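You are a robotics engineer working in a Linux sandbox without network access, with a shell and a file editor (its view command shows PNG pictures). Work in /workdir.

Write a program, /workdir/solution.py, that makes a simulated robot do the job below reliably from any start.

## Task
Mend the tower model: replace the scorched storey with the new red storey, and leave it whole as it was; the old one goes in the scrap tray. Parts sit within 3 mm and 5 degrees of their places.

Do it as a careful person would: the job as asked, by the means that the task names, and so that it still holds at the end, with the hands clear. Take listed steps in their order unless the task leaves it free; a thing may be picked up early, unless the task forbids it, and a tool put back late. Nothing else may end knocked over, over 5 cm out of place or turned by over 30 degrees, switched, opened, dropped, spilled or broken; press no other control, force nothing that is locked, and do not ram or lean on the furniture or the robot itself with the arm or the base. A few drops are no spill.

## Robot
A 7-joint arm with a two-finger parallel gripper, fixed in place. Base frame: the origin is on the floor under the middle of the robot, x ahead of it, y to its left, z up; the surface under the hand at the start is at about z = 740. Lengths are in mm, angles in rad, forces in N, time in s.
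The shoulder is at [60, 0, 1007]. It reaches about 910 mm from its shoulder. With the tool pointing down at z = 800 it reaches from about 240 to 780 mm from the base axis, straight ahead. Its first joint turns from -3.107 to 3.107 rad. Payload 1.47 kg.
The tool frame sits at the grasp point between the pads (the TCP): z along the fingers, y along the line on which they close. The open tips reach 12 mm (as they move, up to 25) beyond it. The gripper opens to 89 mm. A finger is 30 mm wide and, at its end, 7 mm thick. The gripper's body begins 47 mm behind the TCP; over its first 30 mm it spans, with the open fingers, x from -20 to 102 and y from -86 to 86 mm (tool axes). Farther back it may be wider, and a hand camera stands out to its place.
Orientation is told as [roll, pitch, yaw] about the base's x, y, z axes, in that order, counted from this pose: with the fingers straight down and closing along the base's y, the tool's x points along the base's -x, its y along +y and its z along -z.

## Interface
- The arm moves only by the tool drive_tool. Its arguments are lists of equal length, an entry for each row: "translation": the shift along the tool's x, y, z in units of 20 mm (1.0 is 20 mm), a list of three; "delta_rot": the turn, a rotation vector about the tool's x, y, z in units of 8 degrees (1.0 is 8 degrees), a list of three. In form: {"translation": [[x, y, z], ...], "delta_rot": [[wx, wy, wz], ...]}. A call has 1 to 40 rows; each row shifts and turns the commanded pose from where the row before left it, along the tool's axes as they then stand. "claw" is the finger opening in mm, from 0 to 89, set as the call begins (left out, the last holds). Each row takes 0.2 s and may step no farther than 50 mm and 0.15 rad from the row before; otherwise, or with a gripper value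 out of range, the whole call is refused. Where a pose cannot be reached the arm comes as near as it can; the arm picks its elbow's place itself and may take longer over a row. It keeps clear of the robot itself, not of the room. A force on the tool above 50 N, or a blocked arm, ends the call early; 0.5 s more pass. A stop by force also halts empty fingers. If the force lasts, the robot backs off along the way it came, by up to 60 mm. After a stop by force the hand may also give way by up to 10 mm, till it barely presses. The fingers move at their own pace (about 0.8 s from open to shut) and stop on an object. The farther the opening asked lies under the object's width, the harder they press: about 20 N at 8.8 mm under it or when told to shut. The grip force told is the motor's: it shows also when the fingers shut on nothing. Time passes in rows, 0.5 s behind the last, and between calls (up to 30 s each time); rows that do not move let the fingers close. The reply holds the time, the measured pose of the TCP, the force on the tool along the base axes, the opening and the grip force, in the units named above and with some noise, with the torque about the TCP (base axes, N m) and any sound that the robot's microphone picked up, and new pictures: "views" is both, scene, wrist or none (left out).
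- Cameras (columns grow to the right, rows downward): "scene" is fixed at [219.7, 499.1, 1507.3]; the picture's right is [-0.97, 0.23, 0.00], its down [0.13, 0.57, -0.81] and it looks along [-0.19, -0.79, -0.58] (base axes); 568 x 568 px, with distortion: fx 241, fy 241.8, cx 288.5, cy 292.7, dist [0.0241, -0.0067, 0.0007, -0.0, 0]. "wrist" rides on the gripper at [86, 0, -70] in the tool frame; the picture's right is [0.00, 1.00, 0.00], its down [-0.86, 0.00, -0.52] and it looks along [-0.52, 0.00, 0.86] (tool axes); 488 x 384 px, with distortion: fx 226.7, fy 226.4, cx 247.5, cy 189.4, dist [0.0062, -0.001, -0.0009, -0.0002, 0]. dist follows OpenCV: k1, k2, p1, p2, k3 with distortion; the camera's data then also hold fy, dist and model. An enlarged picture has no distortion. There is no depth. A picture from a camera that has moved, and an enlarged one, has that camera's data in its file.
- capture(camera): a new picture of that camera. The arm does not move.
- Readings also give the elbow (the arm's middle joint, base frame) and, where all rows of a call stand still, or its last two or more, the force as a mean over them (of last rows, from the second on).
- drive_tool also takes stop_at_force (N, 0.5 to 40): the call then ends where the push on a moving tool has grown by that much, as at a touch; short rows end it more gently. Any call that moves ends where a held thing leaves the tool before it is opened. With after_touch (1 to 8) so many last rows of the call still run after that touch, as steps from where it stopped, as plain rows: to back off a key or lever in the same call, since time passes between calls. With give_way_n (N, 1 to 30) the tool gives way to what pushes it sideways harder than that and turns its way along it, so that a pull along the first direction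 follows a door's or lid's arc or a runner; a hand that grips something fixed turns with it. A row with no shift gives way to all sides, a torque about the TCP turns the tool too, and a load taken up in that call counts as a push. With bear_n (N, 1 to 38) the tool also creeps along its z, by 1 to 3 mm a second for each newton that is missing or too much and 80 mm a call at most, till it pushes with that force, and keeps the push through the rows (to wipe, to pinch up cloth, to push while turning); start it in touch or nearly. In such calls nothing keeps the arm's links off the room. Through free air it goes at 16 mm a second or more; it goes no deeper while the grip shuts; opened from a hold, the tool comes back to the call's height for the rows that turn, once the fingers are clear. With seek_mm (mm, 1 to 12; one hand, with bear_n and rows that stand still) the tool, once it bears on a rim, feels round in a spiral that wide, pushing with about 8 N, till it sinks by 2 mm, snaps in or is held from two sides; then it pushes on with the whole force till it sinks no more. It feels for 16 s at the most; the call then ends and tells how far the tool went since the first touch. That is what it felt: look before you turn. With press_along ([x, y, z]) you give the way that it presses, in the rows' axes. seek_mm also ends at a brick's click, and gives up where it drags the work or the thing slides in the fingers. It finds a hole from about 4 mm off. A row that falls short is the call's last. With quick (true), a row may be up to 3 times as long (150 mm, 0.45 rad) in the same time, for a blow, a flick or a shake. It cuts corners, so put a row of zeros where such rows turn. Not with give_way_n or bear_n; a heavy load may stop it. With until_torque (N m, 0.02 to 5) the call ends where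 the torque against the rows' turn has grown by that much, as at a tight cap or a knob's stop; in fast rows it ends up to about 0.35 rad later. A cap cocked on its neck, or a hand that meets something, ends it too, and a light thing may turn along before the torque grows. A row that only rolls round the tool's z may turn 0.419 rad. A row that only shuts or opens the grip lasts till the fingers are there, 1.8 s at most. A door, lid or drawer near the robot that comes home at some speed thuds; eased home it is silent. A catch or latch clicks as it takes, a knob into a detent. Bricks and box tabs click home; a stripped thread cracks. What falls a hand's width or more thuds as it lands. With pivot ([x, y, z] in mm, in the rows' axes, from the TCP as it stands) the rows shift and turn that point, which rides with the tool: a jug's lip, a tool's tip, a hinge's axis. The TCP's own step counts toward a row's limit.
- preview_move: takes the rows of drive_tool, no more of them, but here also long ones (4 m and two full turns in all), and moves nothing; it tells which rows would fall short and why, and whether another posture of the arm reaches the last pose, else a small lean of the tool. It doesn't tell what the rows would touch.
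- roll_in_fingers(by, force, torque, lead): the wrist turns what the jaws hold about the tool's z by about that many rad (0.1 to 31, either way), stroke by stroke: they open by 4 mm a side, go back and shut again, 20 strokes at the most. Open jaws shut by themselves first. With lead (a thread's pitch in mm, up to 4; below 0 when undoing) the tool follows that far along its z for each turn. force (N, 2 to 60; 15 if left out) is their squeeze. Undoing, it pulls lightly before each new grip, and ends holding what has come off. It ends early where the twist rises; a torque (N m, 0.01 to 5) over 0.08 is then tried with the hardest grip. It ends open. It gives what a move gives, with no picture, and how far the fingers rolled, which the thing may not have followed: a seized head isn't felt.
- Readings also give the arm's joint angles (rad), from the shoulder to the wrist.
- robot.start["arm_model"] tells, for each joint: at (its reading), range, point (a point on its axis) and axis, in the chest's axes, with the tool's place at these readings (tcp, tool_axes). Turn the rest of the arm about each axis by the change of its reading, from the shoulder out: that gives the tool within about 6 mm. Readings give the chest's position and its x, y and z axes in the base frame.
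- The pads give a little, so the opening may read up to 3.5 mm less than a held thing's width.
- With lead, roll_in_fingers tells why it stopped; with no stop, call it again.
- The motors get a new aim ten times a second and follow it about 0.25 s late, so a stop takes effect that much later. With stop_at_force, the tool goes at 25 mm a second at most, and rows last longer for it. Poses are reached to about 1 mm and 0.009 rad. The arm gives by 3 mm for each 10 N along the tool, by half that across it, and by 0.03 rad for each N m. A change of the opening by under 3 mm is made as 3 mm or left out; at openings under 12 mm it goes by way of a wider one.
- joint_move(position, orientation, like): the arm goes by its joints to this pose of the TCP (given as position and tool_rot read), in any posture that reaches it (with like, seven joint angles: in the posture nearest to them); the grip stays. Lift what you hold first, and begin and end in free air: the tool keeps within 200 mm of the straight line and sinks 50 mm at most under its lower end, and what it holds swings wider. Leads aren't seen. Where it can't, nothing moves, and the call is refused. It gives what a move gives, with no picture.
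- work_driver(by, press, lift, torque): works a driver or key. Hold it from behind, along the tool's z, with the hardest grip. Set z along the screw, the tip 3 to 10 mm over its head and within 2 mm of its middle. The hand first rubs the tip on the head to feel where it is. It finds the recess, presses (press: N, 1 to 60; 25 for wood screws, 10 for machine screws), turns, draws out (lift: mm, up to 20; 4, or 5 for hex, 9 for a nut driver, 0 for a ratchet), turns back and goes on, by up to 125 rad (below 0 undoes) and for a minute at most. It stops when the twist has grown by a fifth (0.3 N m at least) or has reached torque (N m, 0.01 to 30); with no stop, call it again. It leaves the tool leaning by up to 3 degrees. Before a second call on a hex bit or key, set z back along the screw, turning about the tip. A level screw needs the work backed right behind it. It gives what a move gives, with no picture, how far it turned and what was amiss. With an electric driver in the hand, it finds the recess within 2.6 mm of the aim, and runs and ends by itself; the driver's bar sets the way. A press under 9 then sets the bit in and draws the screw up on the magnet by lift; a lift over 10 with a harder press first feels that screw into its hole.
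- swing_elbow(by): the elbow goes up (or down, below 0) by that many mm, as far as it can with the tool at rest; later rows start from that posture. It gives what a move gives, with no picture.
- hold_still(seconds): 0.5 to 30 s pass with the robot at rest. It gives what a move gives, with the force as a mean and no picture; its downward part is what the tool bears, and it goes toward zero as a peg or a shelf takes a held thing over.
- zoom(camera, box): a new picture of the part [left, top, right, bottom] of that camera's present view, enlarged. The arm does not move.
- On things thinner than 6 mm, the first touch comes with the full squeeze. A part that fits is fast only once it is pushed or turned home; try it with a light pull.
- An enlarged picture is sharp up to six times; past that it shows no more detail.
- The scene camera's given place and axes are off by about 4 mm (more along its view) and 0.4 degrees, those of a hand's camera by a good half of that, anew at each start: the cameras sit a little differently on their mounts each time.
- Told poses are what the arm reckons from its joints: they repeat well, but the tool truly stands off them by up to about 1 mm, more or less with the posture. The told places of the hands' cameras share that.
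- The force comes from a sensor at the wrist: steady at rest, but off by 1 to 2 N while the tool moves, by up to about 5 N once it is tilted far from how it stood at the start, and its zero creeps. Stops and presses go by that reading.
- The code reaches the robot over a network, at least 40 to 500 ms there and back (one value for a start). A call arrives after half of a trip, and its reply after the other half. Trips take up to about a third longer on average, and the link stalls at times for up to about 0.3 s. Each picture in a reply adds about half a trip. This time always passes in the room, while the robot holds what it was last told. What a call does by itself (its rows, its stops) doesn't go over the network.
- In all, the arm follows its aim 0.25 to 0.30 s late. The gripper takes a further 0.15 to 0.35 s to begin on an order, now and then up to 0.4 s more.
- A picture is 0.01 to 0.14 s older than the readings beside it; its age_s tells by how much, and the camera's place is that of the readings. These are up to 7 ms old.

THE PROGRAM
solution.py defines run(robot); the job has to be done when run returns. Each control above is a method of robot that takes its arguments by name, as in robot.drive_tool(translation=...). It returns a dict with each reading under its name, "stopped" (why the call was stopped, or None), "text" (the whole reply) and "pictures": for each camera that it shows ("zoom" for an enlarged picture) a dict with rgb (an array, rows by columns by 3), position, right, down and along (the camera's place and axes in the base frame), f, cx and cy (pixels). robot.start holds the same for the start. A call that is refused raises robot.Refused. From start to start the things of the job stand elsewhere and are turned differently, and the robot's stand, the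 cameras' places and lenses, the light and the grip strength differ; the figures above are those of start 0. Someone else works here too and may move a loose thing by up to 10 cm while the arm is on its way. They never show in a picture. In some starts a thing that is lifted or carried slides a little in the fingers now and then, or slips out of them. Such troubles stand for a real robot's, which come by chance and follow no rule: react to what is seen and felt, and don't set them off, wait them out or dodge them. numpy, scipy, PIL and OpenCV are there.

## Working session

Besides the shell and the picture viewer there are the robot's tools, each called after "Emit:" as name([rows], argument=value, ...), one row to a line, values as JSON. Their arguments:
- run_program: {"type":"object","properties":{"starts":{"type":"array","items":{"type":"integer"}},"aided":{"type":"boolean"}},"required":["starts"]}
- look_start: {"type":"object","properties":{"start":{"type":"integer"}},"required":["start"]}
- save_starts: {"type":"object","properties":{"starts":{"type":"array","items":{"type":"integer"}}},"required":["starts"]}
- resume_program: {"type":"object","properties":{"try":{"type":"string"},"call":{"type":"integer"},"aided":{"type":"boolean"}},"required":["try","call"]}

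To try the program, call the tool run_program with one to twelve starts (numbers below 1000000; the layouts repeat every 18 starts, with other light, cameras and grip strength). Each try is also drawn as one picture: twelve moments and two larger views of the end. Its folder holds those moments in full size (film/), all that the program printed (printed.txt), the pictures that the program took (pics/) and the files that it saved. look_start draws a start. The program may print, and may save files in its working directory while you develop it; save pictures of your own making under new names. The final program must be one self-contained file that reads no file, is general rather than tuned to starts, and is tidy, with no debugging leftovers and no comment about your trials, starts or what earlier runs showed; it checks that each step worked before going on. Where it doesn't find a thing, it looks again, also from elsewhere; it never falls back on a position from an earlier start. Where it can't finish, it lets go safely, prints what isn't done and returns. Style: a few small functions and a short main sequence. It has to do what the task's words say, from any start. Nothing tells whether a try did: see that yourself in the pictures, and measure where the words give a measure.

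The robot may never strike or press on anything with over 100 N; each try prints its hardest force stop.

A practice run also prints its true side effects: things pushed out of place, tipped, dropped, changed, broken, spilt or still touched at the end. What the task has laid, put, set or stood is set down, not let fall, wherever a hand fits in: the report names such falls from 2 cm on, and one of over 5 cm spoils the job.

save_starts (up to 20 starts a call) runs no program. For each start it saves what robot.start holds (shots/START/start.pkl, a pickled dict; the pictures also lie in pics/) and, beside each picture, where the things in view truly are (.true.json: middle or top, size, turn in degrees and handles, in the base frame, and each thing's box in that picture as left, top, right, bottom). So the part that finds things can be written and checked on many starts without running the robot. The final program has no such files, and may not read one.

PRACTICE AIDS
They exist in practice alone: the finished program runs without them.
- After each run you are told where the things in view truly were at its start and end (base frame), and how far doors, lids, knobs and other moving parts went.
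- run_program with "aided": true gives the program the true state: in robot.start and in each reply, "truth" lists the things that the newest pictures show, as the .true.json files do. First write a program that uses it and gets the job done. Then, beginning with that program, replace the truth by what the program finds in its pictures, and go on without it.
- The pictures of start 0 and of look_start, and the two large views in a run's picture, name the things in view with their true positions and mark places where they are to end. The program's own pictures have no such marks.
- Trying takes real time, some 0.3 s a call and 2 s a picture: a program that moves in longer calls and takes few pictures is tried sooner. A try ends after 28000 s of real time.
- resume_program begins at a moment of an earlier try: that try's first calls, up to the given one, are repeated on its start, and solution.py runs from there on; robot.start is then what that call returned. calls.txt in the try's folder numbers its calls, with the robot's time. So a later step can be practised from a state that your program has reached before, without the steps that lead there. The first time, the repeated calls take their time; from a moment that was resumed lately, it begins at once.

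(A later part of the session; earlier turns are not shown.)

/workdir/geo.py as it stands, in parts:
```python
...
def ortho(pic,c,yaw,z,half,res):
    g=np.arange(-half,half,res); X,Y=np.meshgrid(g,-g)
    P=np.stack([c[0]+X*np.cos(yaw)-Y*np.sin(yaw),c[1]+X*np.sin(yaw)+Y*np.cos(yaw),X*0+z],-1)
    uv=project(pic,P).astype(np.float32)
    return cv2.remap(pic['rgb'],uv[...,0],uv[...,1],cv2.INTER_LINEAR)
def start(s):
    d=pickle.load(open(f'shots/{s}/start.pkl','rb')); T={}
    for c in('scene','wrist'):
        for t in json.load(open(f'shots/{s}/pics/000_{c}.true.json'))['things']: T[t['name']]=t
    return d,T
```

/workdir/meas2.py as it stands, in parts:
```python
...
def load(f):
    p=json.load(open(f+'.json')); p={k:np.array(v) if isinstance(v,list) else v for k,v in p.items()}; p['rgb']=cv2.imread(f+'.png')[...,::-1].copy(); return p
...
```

View /workdir/pics/a.png

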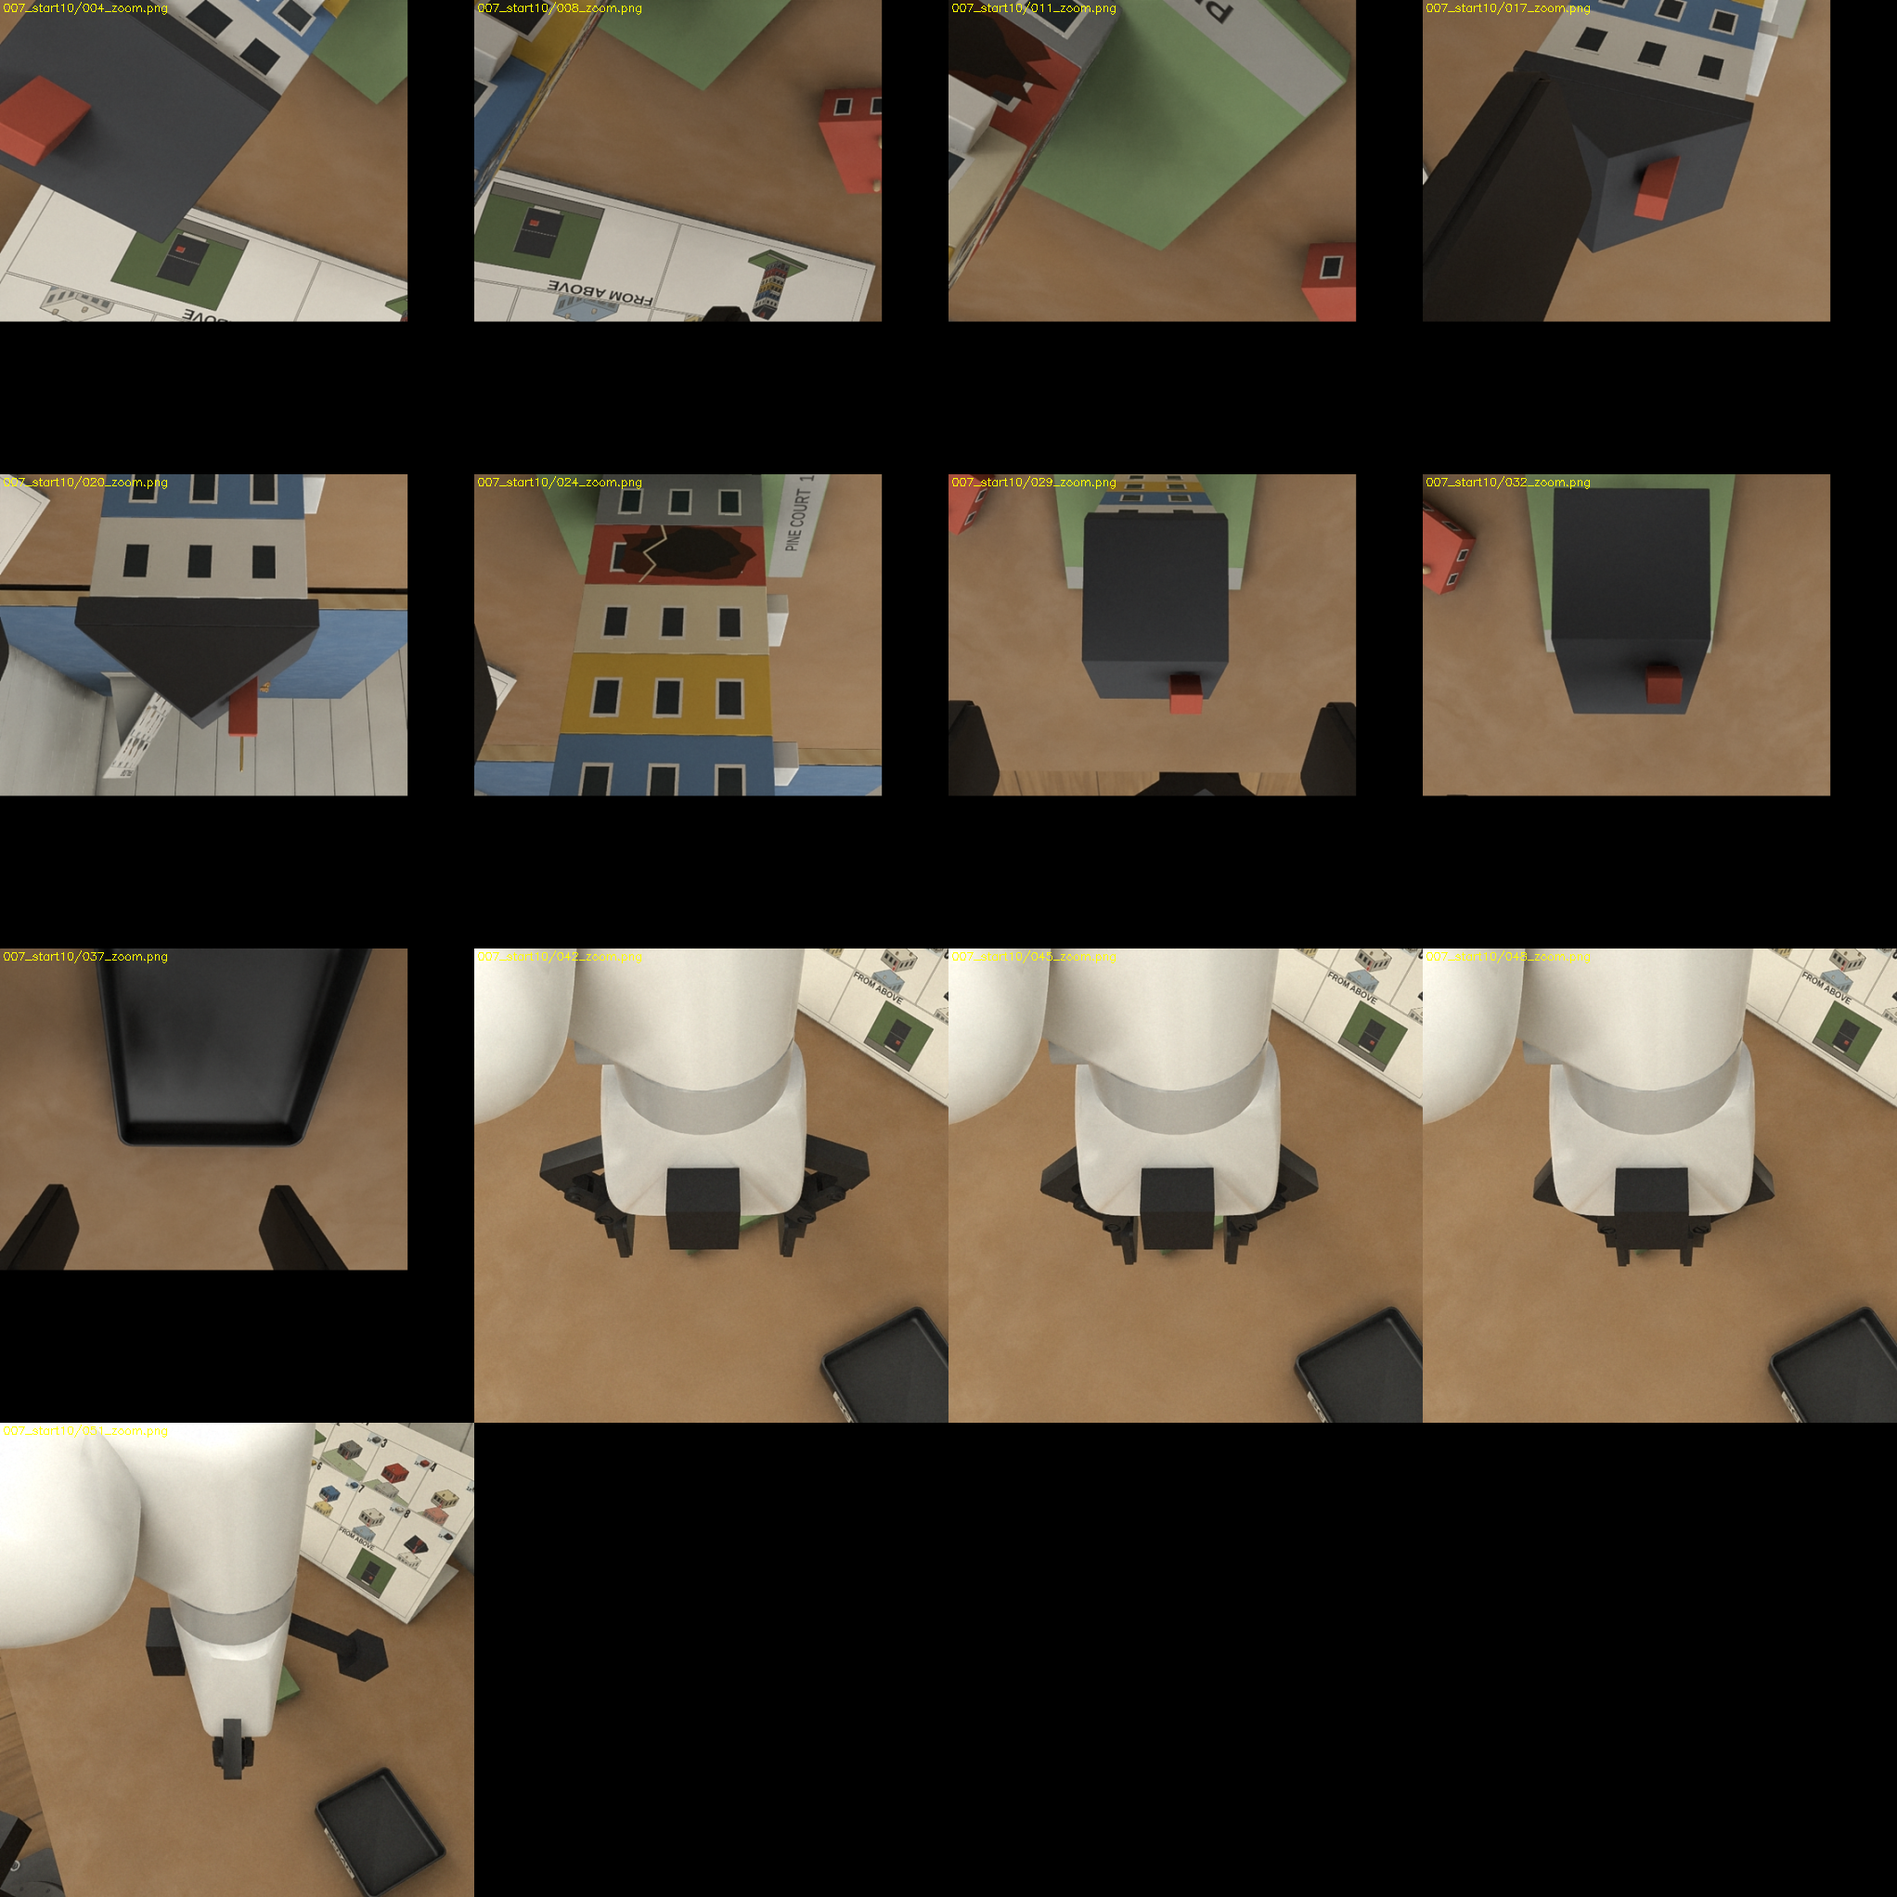

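View /workdir/pics/b.png

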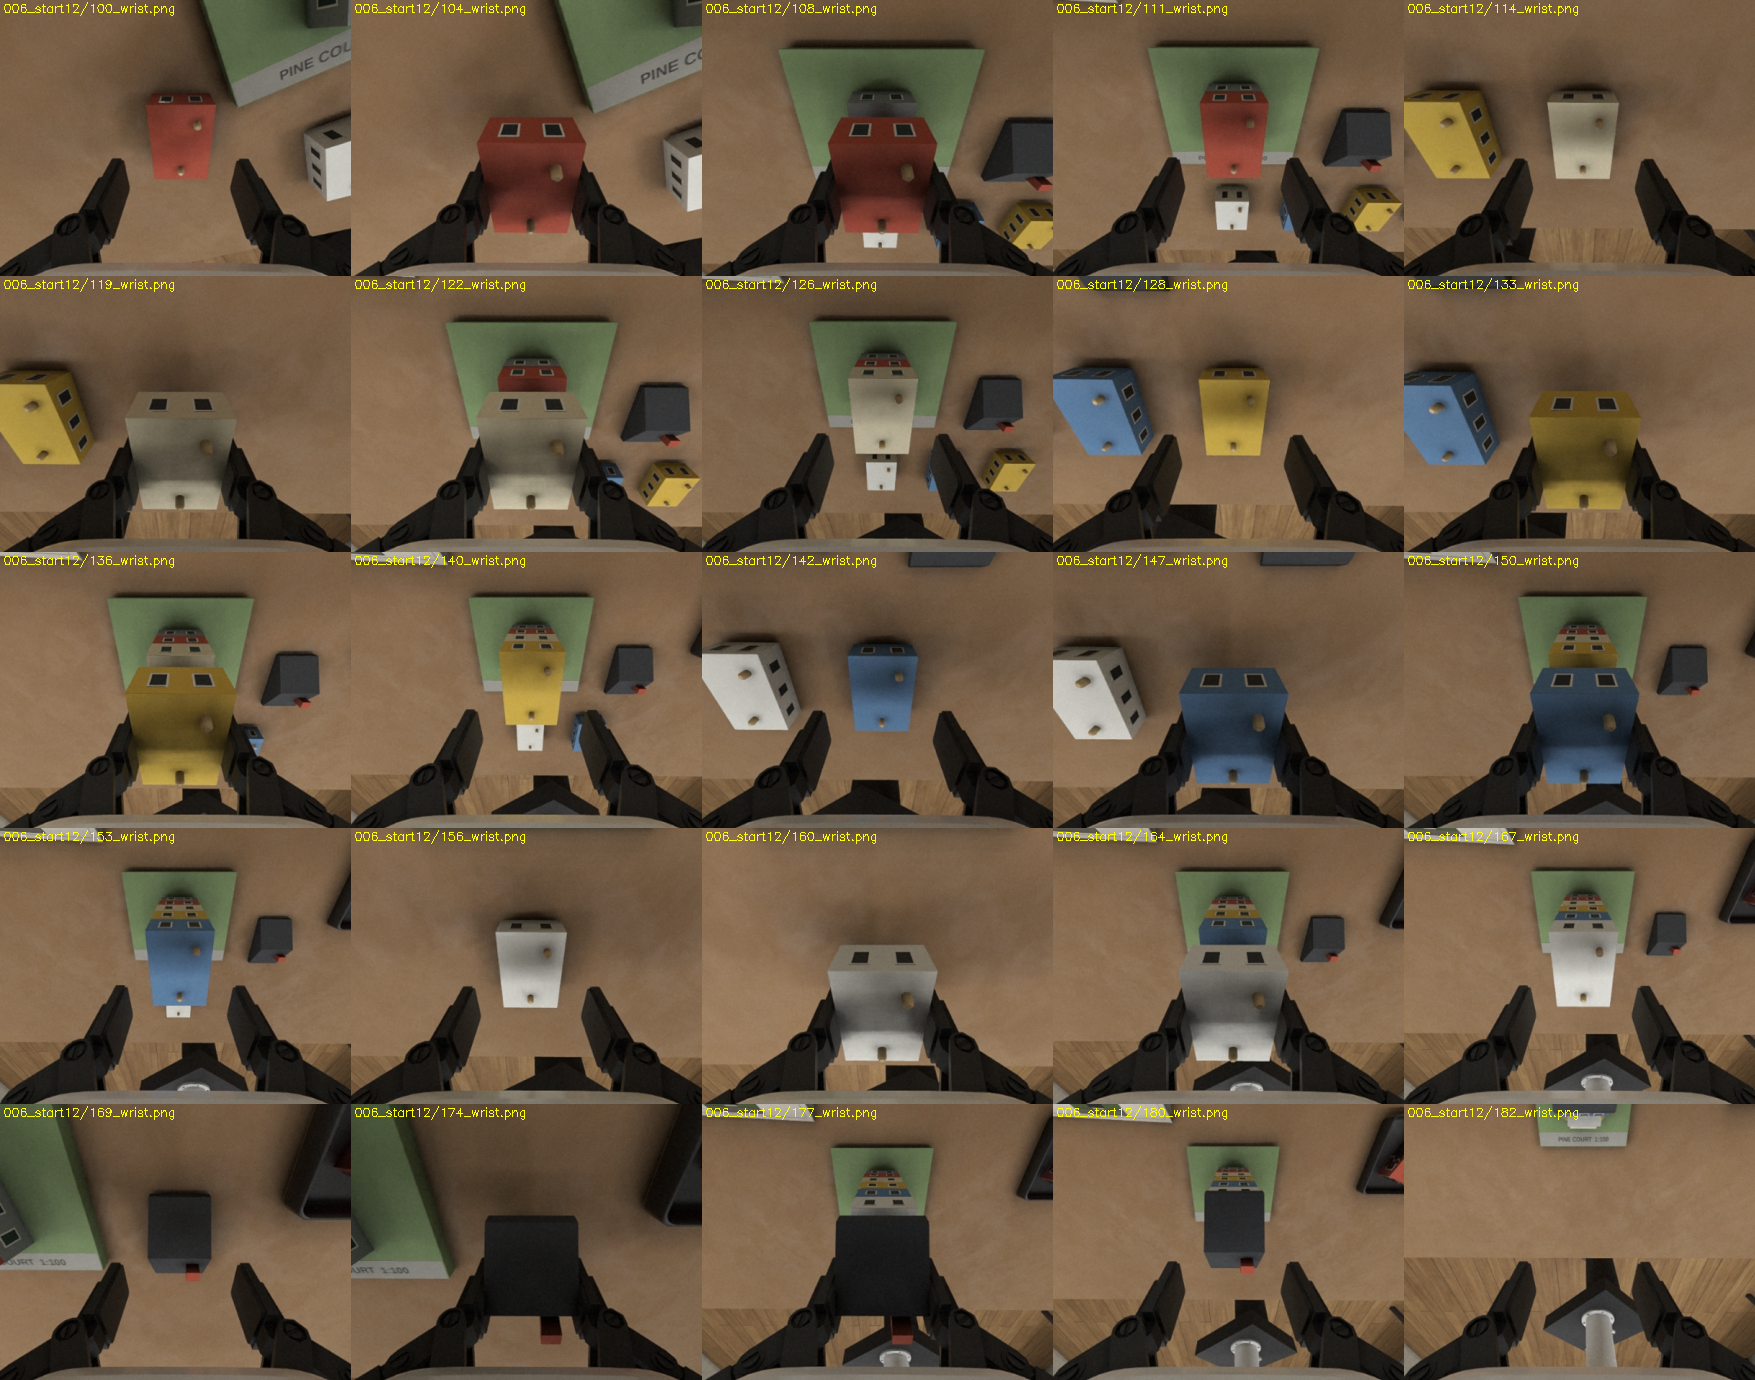

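```bash
cd /workdir && python -c "
from geo import *
np.set_printoptions(precision=4,suppress=True)
d,T=start(0)
print(d.keys())
for j in d['arm_model']['joints'] if 'joints' in d['arm_model'] else [d['arm_model']]: print(j)
L=pickle.load(open('runs/007_start10/log.pkl','rb'))
for e in L[1:5]:
    for k,p in e['pictures'].items(): print(k,{a:b for a,b in p.items() if a!='rgb'},p['rgb'].shape)
L=pickle.load(open('runs/006_start10/log.pkl','rb'))
print(L[3]['truth'])
"; cat runs/008_start10/printed.txt | head -30; cat runs/006_start10/printed.txt; grep -h -o "'joints allow[^)]*)" -r runs/*/moves.txt | head -2; cat runs/006_start15/printed.txt
```

```text
dict_keys(['stopped', 'text', 'time_s', 'position', 'tool_rot', 'wrist_force', 'torque', 'opening', 'gripper_force', 'joint angles', 'elbow', 'chest position', 'chest axes', 'pictures', 'arm_model'])
{'at': [-0.49829, -0.17104, -0.23073, 1.68459, -0.03857, 1.62368, 2.41362], 'range': [[-3.05433, 3.05433], [-2.02458, 2.05949], [-3.05433, 3.05433], [-0.05236, 3.15905], [-3.05433, 3.05433], [-1.65806, 3.10669], [-3.05433, 3.05433]], 'point': [[60.0, 0.0, 0.0], [60.0, 0.0, 0.0], [16.2, 23.8, 288.7], [54.7, -10.8, 297.4], [305.0, -237.8, 392.8], [305.0, -237.8, 392.8], [361.8, -288.3, 295.8]], 'axis': [[0.0, 0.0, 1.0], [0.4779, 0.8784, 0.0], [-0.1495, 0.0813, 0.9854], [0.6631, 0.7475, 0.0389], [0.7457, -0.6642, 0.0528], [0.6651, 0.7467, 0.0004], [0.0003, 0.0003, -1.0]], 'slides': [False, False, False, False, False, False, False], 'tcp': [361.8, -288.3, 146.0], 'tool_axes': [[-1.0, -0.0003, -0.0003], [-0.0003, 1.0, 0.0003], [0.0003, 0.0003, -1.0]]}
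wrist {'position': array([ 376.6, -218.7, 1101.8]), 'right': array([-0.0972,  0.9953,  0.0004]), 'down': array([0.6634, 0.0645, 0.7454]), 'along': array([ 0.7419,  0.0726, -0.6665]), 'f': 226.7, 'cx': 247.5, 'cy': 189.4, 'fy': 226.4, 'dist': array([ 0.0062, -0.001 , -0.0009, -0.0002,  0.    ]), 'model': 'radial', 'age_s': 0.116} (384, 488, 3)
zoom {'position': array([ 376.5, -218.7, 1101.8]), 'right': array([-0.097 ,  0.9953, -0.0001]), 'down': array([0.6632, 0.0646, 0.7456]), 'along': array([ 0.7421,  0.0721, -0.6664]), 'f': 643.2, 'cx': 707.2, 'cy': 314.9, 'age_s': 0.115} (385, 488, 3)
wrist {'position': array([ 398.6, -220.3,  970.9]), 'right': array([-0.1016,  0.9948, -0.0021]), 'down': array([0.5003, 0.0528, 0.8643]), 'along': array([ 0.8599,  0.0868, -0.5031]), 'f': 226.7, 'cx': 247.5, 'cy': 189.4, 'fy': 226.4, 'dist': array([ 0.0062, -0.001 , -0.0009, -0.0002,  0.    ]), 'model': 'radial', 'age_s': 0.106} (384, 488, 3)
zoom {'position': array([ 398.7, -220.1,  970.8]), 'right': array([-0.1017,  0.9948, -0.0022]), 'down': array([0.5004, 0.053 , 0.8642]), 'along': array([ 0.8598,  0.0868, -0.5032]), 'f': 507.2, 'cx': 557.6, 'cy': 276.4, 'age_s': 0.124} (385, 488, 3)
[{'name': 'grey storey', 'centre': [499.0, -357.0, 775.0], 'size': [54.0, 80.0, 39.0], 'yaw': -135.0, 'tilt': 0, 'foot_top_z': [756.0, 795.0]}, {'name': 'red storey', 'centre': [651.0, -244.0, 759.0], 'size': [54.0, 80.0, 39.0], 'yaw': 99.0, 'tilt': 0, 'foot_top_z': [740.0, 779.0]}, {'name': 'cream storey', 'centre': [495.0, -354.0, 837.0], 'size': [54.0, 90.0, 39.0], 'yaw': -135.0, 'tilt': 0, 'foot_top_z': [818.0, 857.0]}, {'name': 'yellow storey', 'centre': [499.0, -357.0, 868.0], 'size': [54.0, 80.0, 39.0], 'yaw': -135.0, 'tilt': 0, 'foot_top_z': [849.0, 888.0]}, {'name': 'blue storey', 'centre': [495.0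, -354.0, 899.0], 'size': [54.0, 90.0, 39.0], 'yaw': -135.0, 'tilt': 0, 'foot_top_z': [880.0, 919.0]}, {'name': 'white storey', 'centre': [499.0, -357.0, 930.0], 'size': [54.0, 80.0, 39.0], 'yaw': -135.0, 'tilt': 0, 'foot_top_z': [911.0, 950.0]}, {'name': 'model roof', 'centre': [500.0, -356.0, 1004.0], 'size': [54.0, 88.0, 44.0], 'yaw': -135.0, 'tilt': 0, 'foot_top_z': [982.0, 1026.0]}, {'name': 'scorched storey', 'centre': [499.0, -357.0, 806.0], 'size': [54.0, 80.0, 39.0], 'yaw': -135.0, 'tilt': 0, 'foot_top_z': [787.0, 826.0]}, {'name': 'scrap tray', 'top': [304.0, -629.0, 744.0], 'size': [132.0, 122.0], 'yaw': -135.0}, {'name': 'tower baseboard', 'centre': [499.0, -357.0, 752.0], 'size': [170.0, 150.0, 24.0], 'yaw': -135.0, 'tilt': 0, 'foot_top_z': [740.0, 764.0]}, {'name': 'scrap tray', 'centre': [304.0, -629.0, 754.0], 'size': [140.0, 130.0, 28.0], 'yaw': -135.0, 'tilt': 0, 'foot_top_z': [740.0, 768.0]}, {'name': 'leaflet', 'centre': [878.0, -480.0, 873.0], 'size': [420.0, 193.0, 265.0], 'yaw': -116.0, 'tilt': 0, 'foot_top_z': [740.0, 1005.0]}]
1.01 times; it has an f, cx and cy of its own {'position': array([ 336.8,  -29.1, 1190.1]), 'right': array([0.0012, 1.    , 0.0014]), 'down': array([ 0.8561, -0.0017,  0.5169]), 'along': array([ 5.169e-01,  5.000e-04, -8.561e-01]), 'f': 227.9, 'cx': 247.2, 'cy': 189.5, 'age_s': 0.109} (385, 488, 3) ['stopped', 'text', '1.01 times; it has an f, cx and cy of its own', 'truth', 'pictures']
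1.29 times; it has an f, cx and cy of its own {'position': array([ 336.8,  -29.1, 1190.2]), 'right': array([1.4e-03, 1.0e+00, 9.0e-04]), 'down': array([ 0.856 , -0.0016,  0.517 ]), 'along': array([ 0.517, -0.   , -0.856]), 'f': 292.3, 'cx': 321.3, 'cy': 242.5, 'age_s': 0.104} (385, 488, 3)
{'stopped': None, 'text': 'would fall short: row 2 (row 2: the arm is stretched; short by 335.0 mm and 0.0 rad; no clear posture reaches the last pose from here)', 'would fall short': 'row 2 (row 2: the arm is stretched; short by 335.0 mm and 0.0 rad; no clear posture reaches the last pose from here)', 'truth': [{'name': 'grey storey', 'centre': [499.0, -357.0, 775.0], 'size': [54.0, 80.0, 39.0], 'yaw': -135.0, 'tilt': 0, 'foot_top_z': [756.0, 795.0]}, {'name': 'red storey', 'centre': [651.0, -244.0, 759.0], 'size': [54.0, 80.0, 39.0], 'yaw': 99.0, 'tilt': 0, 'foot_top_z': [740.0, 779.0]}, {'name': 'cream storey', 'centre': [495.0, -354.0, 837.0], 'size': [54.0, 90.0, 39.0], 'yaw': -135.0, 'tilt': 0, 'foot_top_z': [818.0, 857.0]}, {'name': 'yellow storey', 'centre': [499.0, -357.0, 868.0], 'size': [54.0, 80.0, 39.0], 'yaw': -135.0, 'tilt': 0, 'foot_top_z': [849.0, 888.0]}, {'name': 'blue storey', 'centre': [495.0, -354.0, 899.0], 'size': [54.0, 90.0, 39.0], 'yaw': -135.0, 'tilt': 0, 'foot_top_z': [880.0, 919.0]}, {'name': 'white storey', 'centre': [499.0, -357.0, 930.0], 'size': [54.0, 80.0, 39.0], 'yaw': -135.0, 'tilt': 0, 'foot_top_z': [911.0, 950.0]}, {'name': 'model roof', 'centre': [498.0, -357.0, 964.0], 'size': [54.0, 88.0, 44.0], 'yaw': -135.0, 'tilt': 0, 'foot_top_z': [942.0, 986.0]}, {'name': 'scorched storey', 'centre': [499.0, -357.0, 806.0], 'size': [54.0, 80.0, 39.0], 'yaw': -135.0, 'tilt': 0, 'foot_top_z': [787.0, 826.0]}, {'name': 'scrap tray', 'top': [304.0, -629.0, 744.0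], 'size': [132.0, 122.0], 'yaw': -135.0}], 'pictures': {}}
{'stopped': None, 'text': 'every row is in reach', 'every row is in reach': '', 'truth': [{'name': 'grey storey', 'centre': [499.0, -357.0, 775.0], 'size': [54.0, 80.0, 39.0], 'yaw': -135.0, 'tilt': 0, 'foot_top_z': [756.0, 795.0]}, {'name': 'red storey', 'centre': [651.0, -244.0, 759.0], 'size': [54.0, 80.0, 39.0], 'yaw': 99.0, 'tilt': 0, 'foot_top_z': [740.0, 779.0]}, {'name': 'cream storey', 'centre': [495.0, -354.0, 837.0], 'size': [54.0, 90.0, 39.0], 'yaw': -135.0, 'tilt': 0, 'foot_top_z': [818.0, 857.0]}, {'name': 'yellow storey', 'centre': [499.0, -357.0, 868.0], 'size': [54.0, 80.0, 39.0], 'yaw': -135.0, 'tilt': 0, 'foot_top_z': [849.0, 888.0]}, {'name': 'blue storey', 'centre': [495.0, -354.0, 899.0], 'size': [54.0, 90.0, 39.0], 'yaw': -135.0, 'tilt': 0, 'foot_top_z': [880.0, 919.0]}, {'name': 'white storey', 'centre': [499.0, -357.0, 930.0], 'size': [54.0, 80.0, 39.0], 'yaw': -135.0, 'tilt': 0, 'foot_top_z': [911.0, 950.0]}, {'name': 'model roof', 'centre': [498.0, -357.0, 964.0], 'size': [54.0, 88.0, 44.0], 'yaw': -135.0, 'tilt': 0, 'foot_top_z': [942.0, 986.0]}, {'name': 'scorched storey', 'centre': [499.0, -357.0, 806.0], 'size': [54.0, 80.0, 39.0], 'yaw': -135.0, 'tilt': 0, 'foot_top_z': [787.0, 826.0]}, {'name': 'scrap tray', 'top': [304.0, -629.0, 744.0], 'size': [132.0, 122.0], 'yaw': -135.0}], 'pictures': {}}
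{'stopped': None, 'text': "would fall short: row 2 (row 2: the arm would meet the robot's body; short by 11.0 mm and 1.518 rad; another posture of the arm reaches the last pose)", 'would fall short': "row 2 (row 2: the arm would meet the robot's body; short by 11.0 mm and 1.518 rad; another posture of the arm reaches the last pose)", 'truth': [{'name': 'grey storey', 'centre': [499.0, -357.0, 775.0], 'size': [54.0, 80.0, 39.0], 'yaw': -135.0, 'tilt': 0, 'foot_top_z': [756.0, 795.0]}, {'name': 'red storey', 'centre': [651.0, -244.0, 759.0], 'size': [54.0, 80.0, 39.0], 'yaw': 99.0, 'tilt': 0, 'foot_top_z': [740.0, 779.0]}, {'name': 'cream storey', 'centre': [495.0, -354.0, 837.0], 'size': [54.0, 90.0, 39.0], 'yaw': -135.0, 'tilt': 0, 'foot_top_z': [818.0, 857.0]}, {'name': 'yellow storey', 'centre': [499.0, -357.0, 868.0], 'size': [54.0, 80.0, 39.0], 'yaw': -135.0, 'tilt': 0, 'foot_top_z': [849.0, 888.0]}, {'name': 'blue storey', 'centre': [495.0, -354.0, 899.0], 'size': [54.0, 90.0, 39.0], 'yaw': -135.0, 'tilt': 0, 'foot_top_z': [880.0, 919.0]}, {'name': 'white storey', 'centre': [499.0, -357.0, 930.0], 'size': [54.0, 80.0, 39.0], 'yaw': -135.0, 'tilt': 0, 'foot_top_z': [911.0, 950.0]}, {'name': 'model roof', 'centre': [498.0, -357.0, 964.0], 'size': [54.0, 88.0, 44.0], 'yaw': -135.0, 'tilt': 0, 'foot_top_z': [942.0, 986.0]}, {'name': 'scorched storey', 'centre': [499.0, -357.0, 806.0], 'size': [54.0, 80.0, 39.0], 'yaw': -135.0, 'tilt': 0, 'foot_top_z': [787.0, 826.0]}, {'name': 'scrap tray', 'top': [304.0, -629.0, 744.0], 'size': [132.0, 122.0], 'yaw': -135.0}], 'pictures': {}}
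45 54.0 23.8
35 54.0 24.1
20 54.0 23.8
0 54.0 24.4
(0.2 0.2) (-0.3 0.3) (-0.2 0.3) (0.4 -0.7) (-0.2 0.2) (-0.2 0.2) (-0.2 0.2) (-0.1 -0.0)
(0.5 -0.2) (0.4 -0.1) (-0.6 -0.5) (0.4 -0.1) (-0.1 1.0) (0.3 0.1) (-0.7 -0.4) (-0.5 -0.4)
(-0.2 1.0) (-0.1 0.1) (-0.0 -0.1) (-0.1 -0.1) (-0.2 -0.1) (-0.2 -0.1) (0.6 0.0) (-0.1 -0.2)
(-0.9 0.6) (0.5 0.0) (-0.3 -0.4) (0.3 0.7) (-0.6 -0.8) (0.6 -0.2) (0.4 0.7) (-0.0 0.5)
mod seat -0.2; whi seat 0.4; SLID blue storey [  1.63553391  -1.23553391 -28.4       ]
blu seat 0.6; SLID yellow storey [  2.3  -0.5 -28.3]
yel seat 0.6; cre seat 5.8; LOST scorched storey {'name': 'scorched storey', 'centre': [412.0, -503.0, 763.0], 'size': [54.0, 80.0, 39.0], 'yaw': 9.0, 'tilt': 165, 'foot_top_z': [732.0, 794.0]} [341.2, -649.9, 800.3]
MOVED scorched storey [ 412. -503.  732.] [421.0, -506.0, 758.0] -2.0
Traceback (most recent call last):
  File "solution.py", line 41, in run
    try: main(a,T)
         ~~~~^^^^^
  File "solution.py", line 90, in main
    carry('scorched storey',tray,az(tray)+np.pi,-0.35); a.go([*a.p[:2],880],tilt=-0.35); a.go(at(100,-100,880),Y)
    ~~~~~^^^^^^^^^^^^^^^^^^^^^^^^^^^^^^^^^^^^^^^^^^^^^
  File "solution.py", line 84, in carry
    if pick(n,tilt) and put(n,p,yaw,tilt): return
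       ~~~~^^^^^^^^
  File "solution.py", line 64, in pick
    if T[n]['tilt']>30: raise Exception('tumbled')
                        ^^^^^^^^^^^^^^^^^^^^^^^^^^
Exception: tumbled
mod seat 0.1; whi seat 0.6; blu seat -0.4; yel seat -0.3; cre seat 0.3; LOST scorched storey {'name': 'scorched storey', 'centre': [444.0, -601.0, 758.0], 'size': [54.0, 80.0, 39.0], 'yaw': -35.0, 'tilt': 169, 'foot_top_z': [732.0, 784.0]} [379.5, -737.1, 804.7]
MOVED scorched storey [ 444. -601.  732.] [468.0, -619.0, 759.0] -21.0
Traceback (most recent call last):
  File "solution.py", line 41, in run
    try: main(a,T)
         ~~~~^^^^^
  File "solution.py", line 90, in main
    carry('scorched storey',tray,az(tray)+np.pi,-0.35); a.go([*a.p[:2],880],tilt=-0.35); a.go(at(100,-100,880),Y)
    ~~~~~^^^^^^^^^^^^^^^^^^^^^^^^^^^^^^^^^^^^^^^^^^^^^
  File "solution.py", line 84, in carry
    if pick(n,tilt) and put(n,p,yaw,tilt): return
       ~~~~^^^^^^^^
  File "solution.py", line 64, in pick
    if T[n]['tilt']>30: raise Exception('tumbled')
                        ^^^^^^^^^^^^^^^^^^^^^^^^^^
Exception: tumbled
```

```bash
cd /workdir && python -c "
from geo import *
ims=[]
for s in (2,7,12):
    L=pickle.load(open(f'runs/00{5 if s<6 else 6}_start{s}/log.pkl','rb'))
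    d,T=start(s); c=np.array(T['grey storey']['centre'])
    e=[e for e in L if e['tag']=='left red storey'][0]
    im=ortho(e['pictures']['wrist'],c,np.radians(-135),756,120,0.4).copy()
    for k in range(-120,121,20):
        q=int((k+120)/0.4); cv2.line(im,(q,0),(q,600),(0,255,255),1); cv2.line(im,(0,q),(600,q),(0,255,255),1); cv2.putText(im,str(k),(q+2,10),0,.35,(0,0,0)); cv2.putText(im,str(-k),(2,q-2),0,.35,(0,0,0))
    ims.append(im)
cv2.imwrite('pics/a.png',np.hstack(ims)[...,::-1])
"
```

```text
(no output)
```

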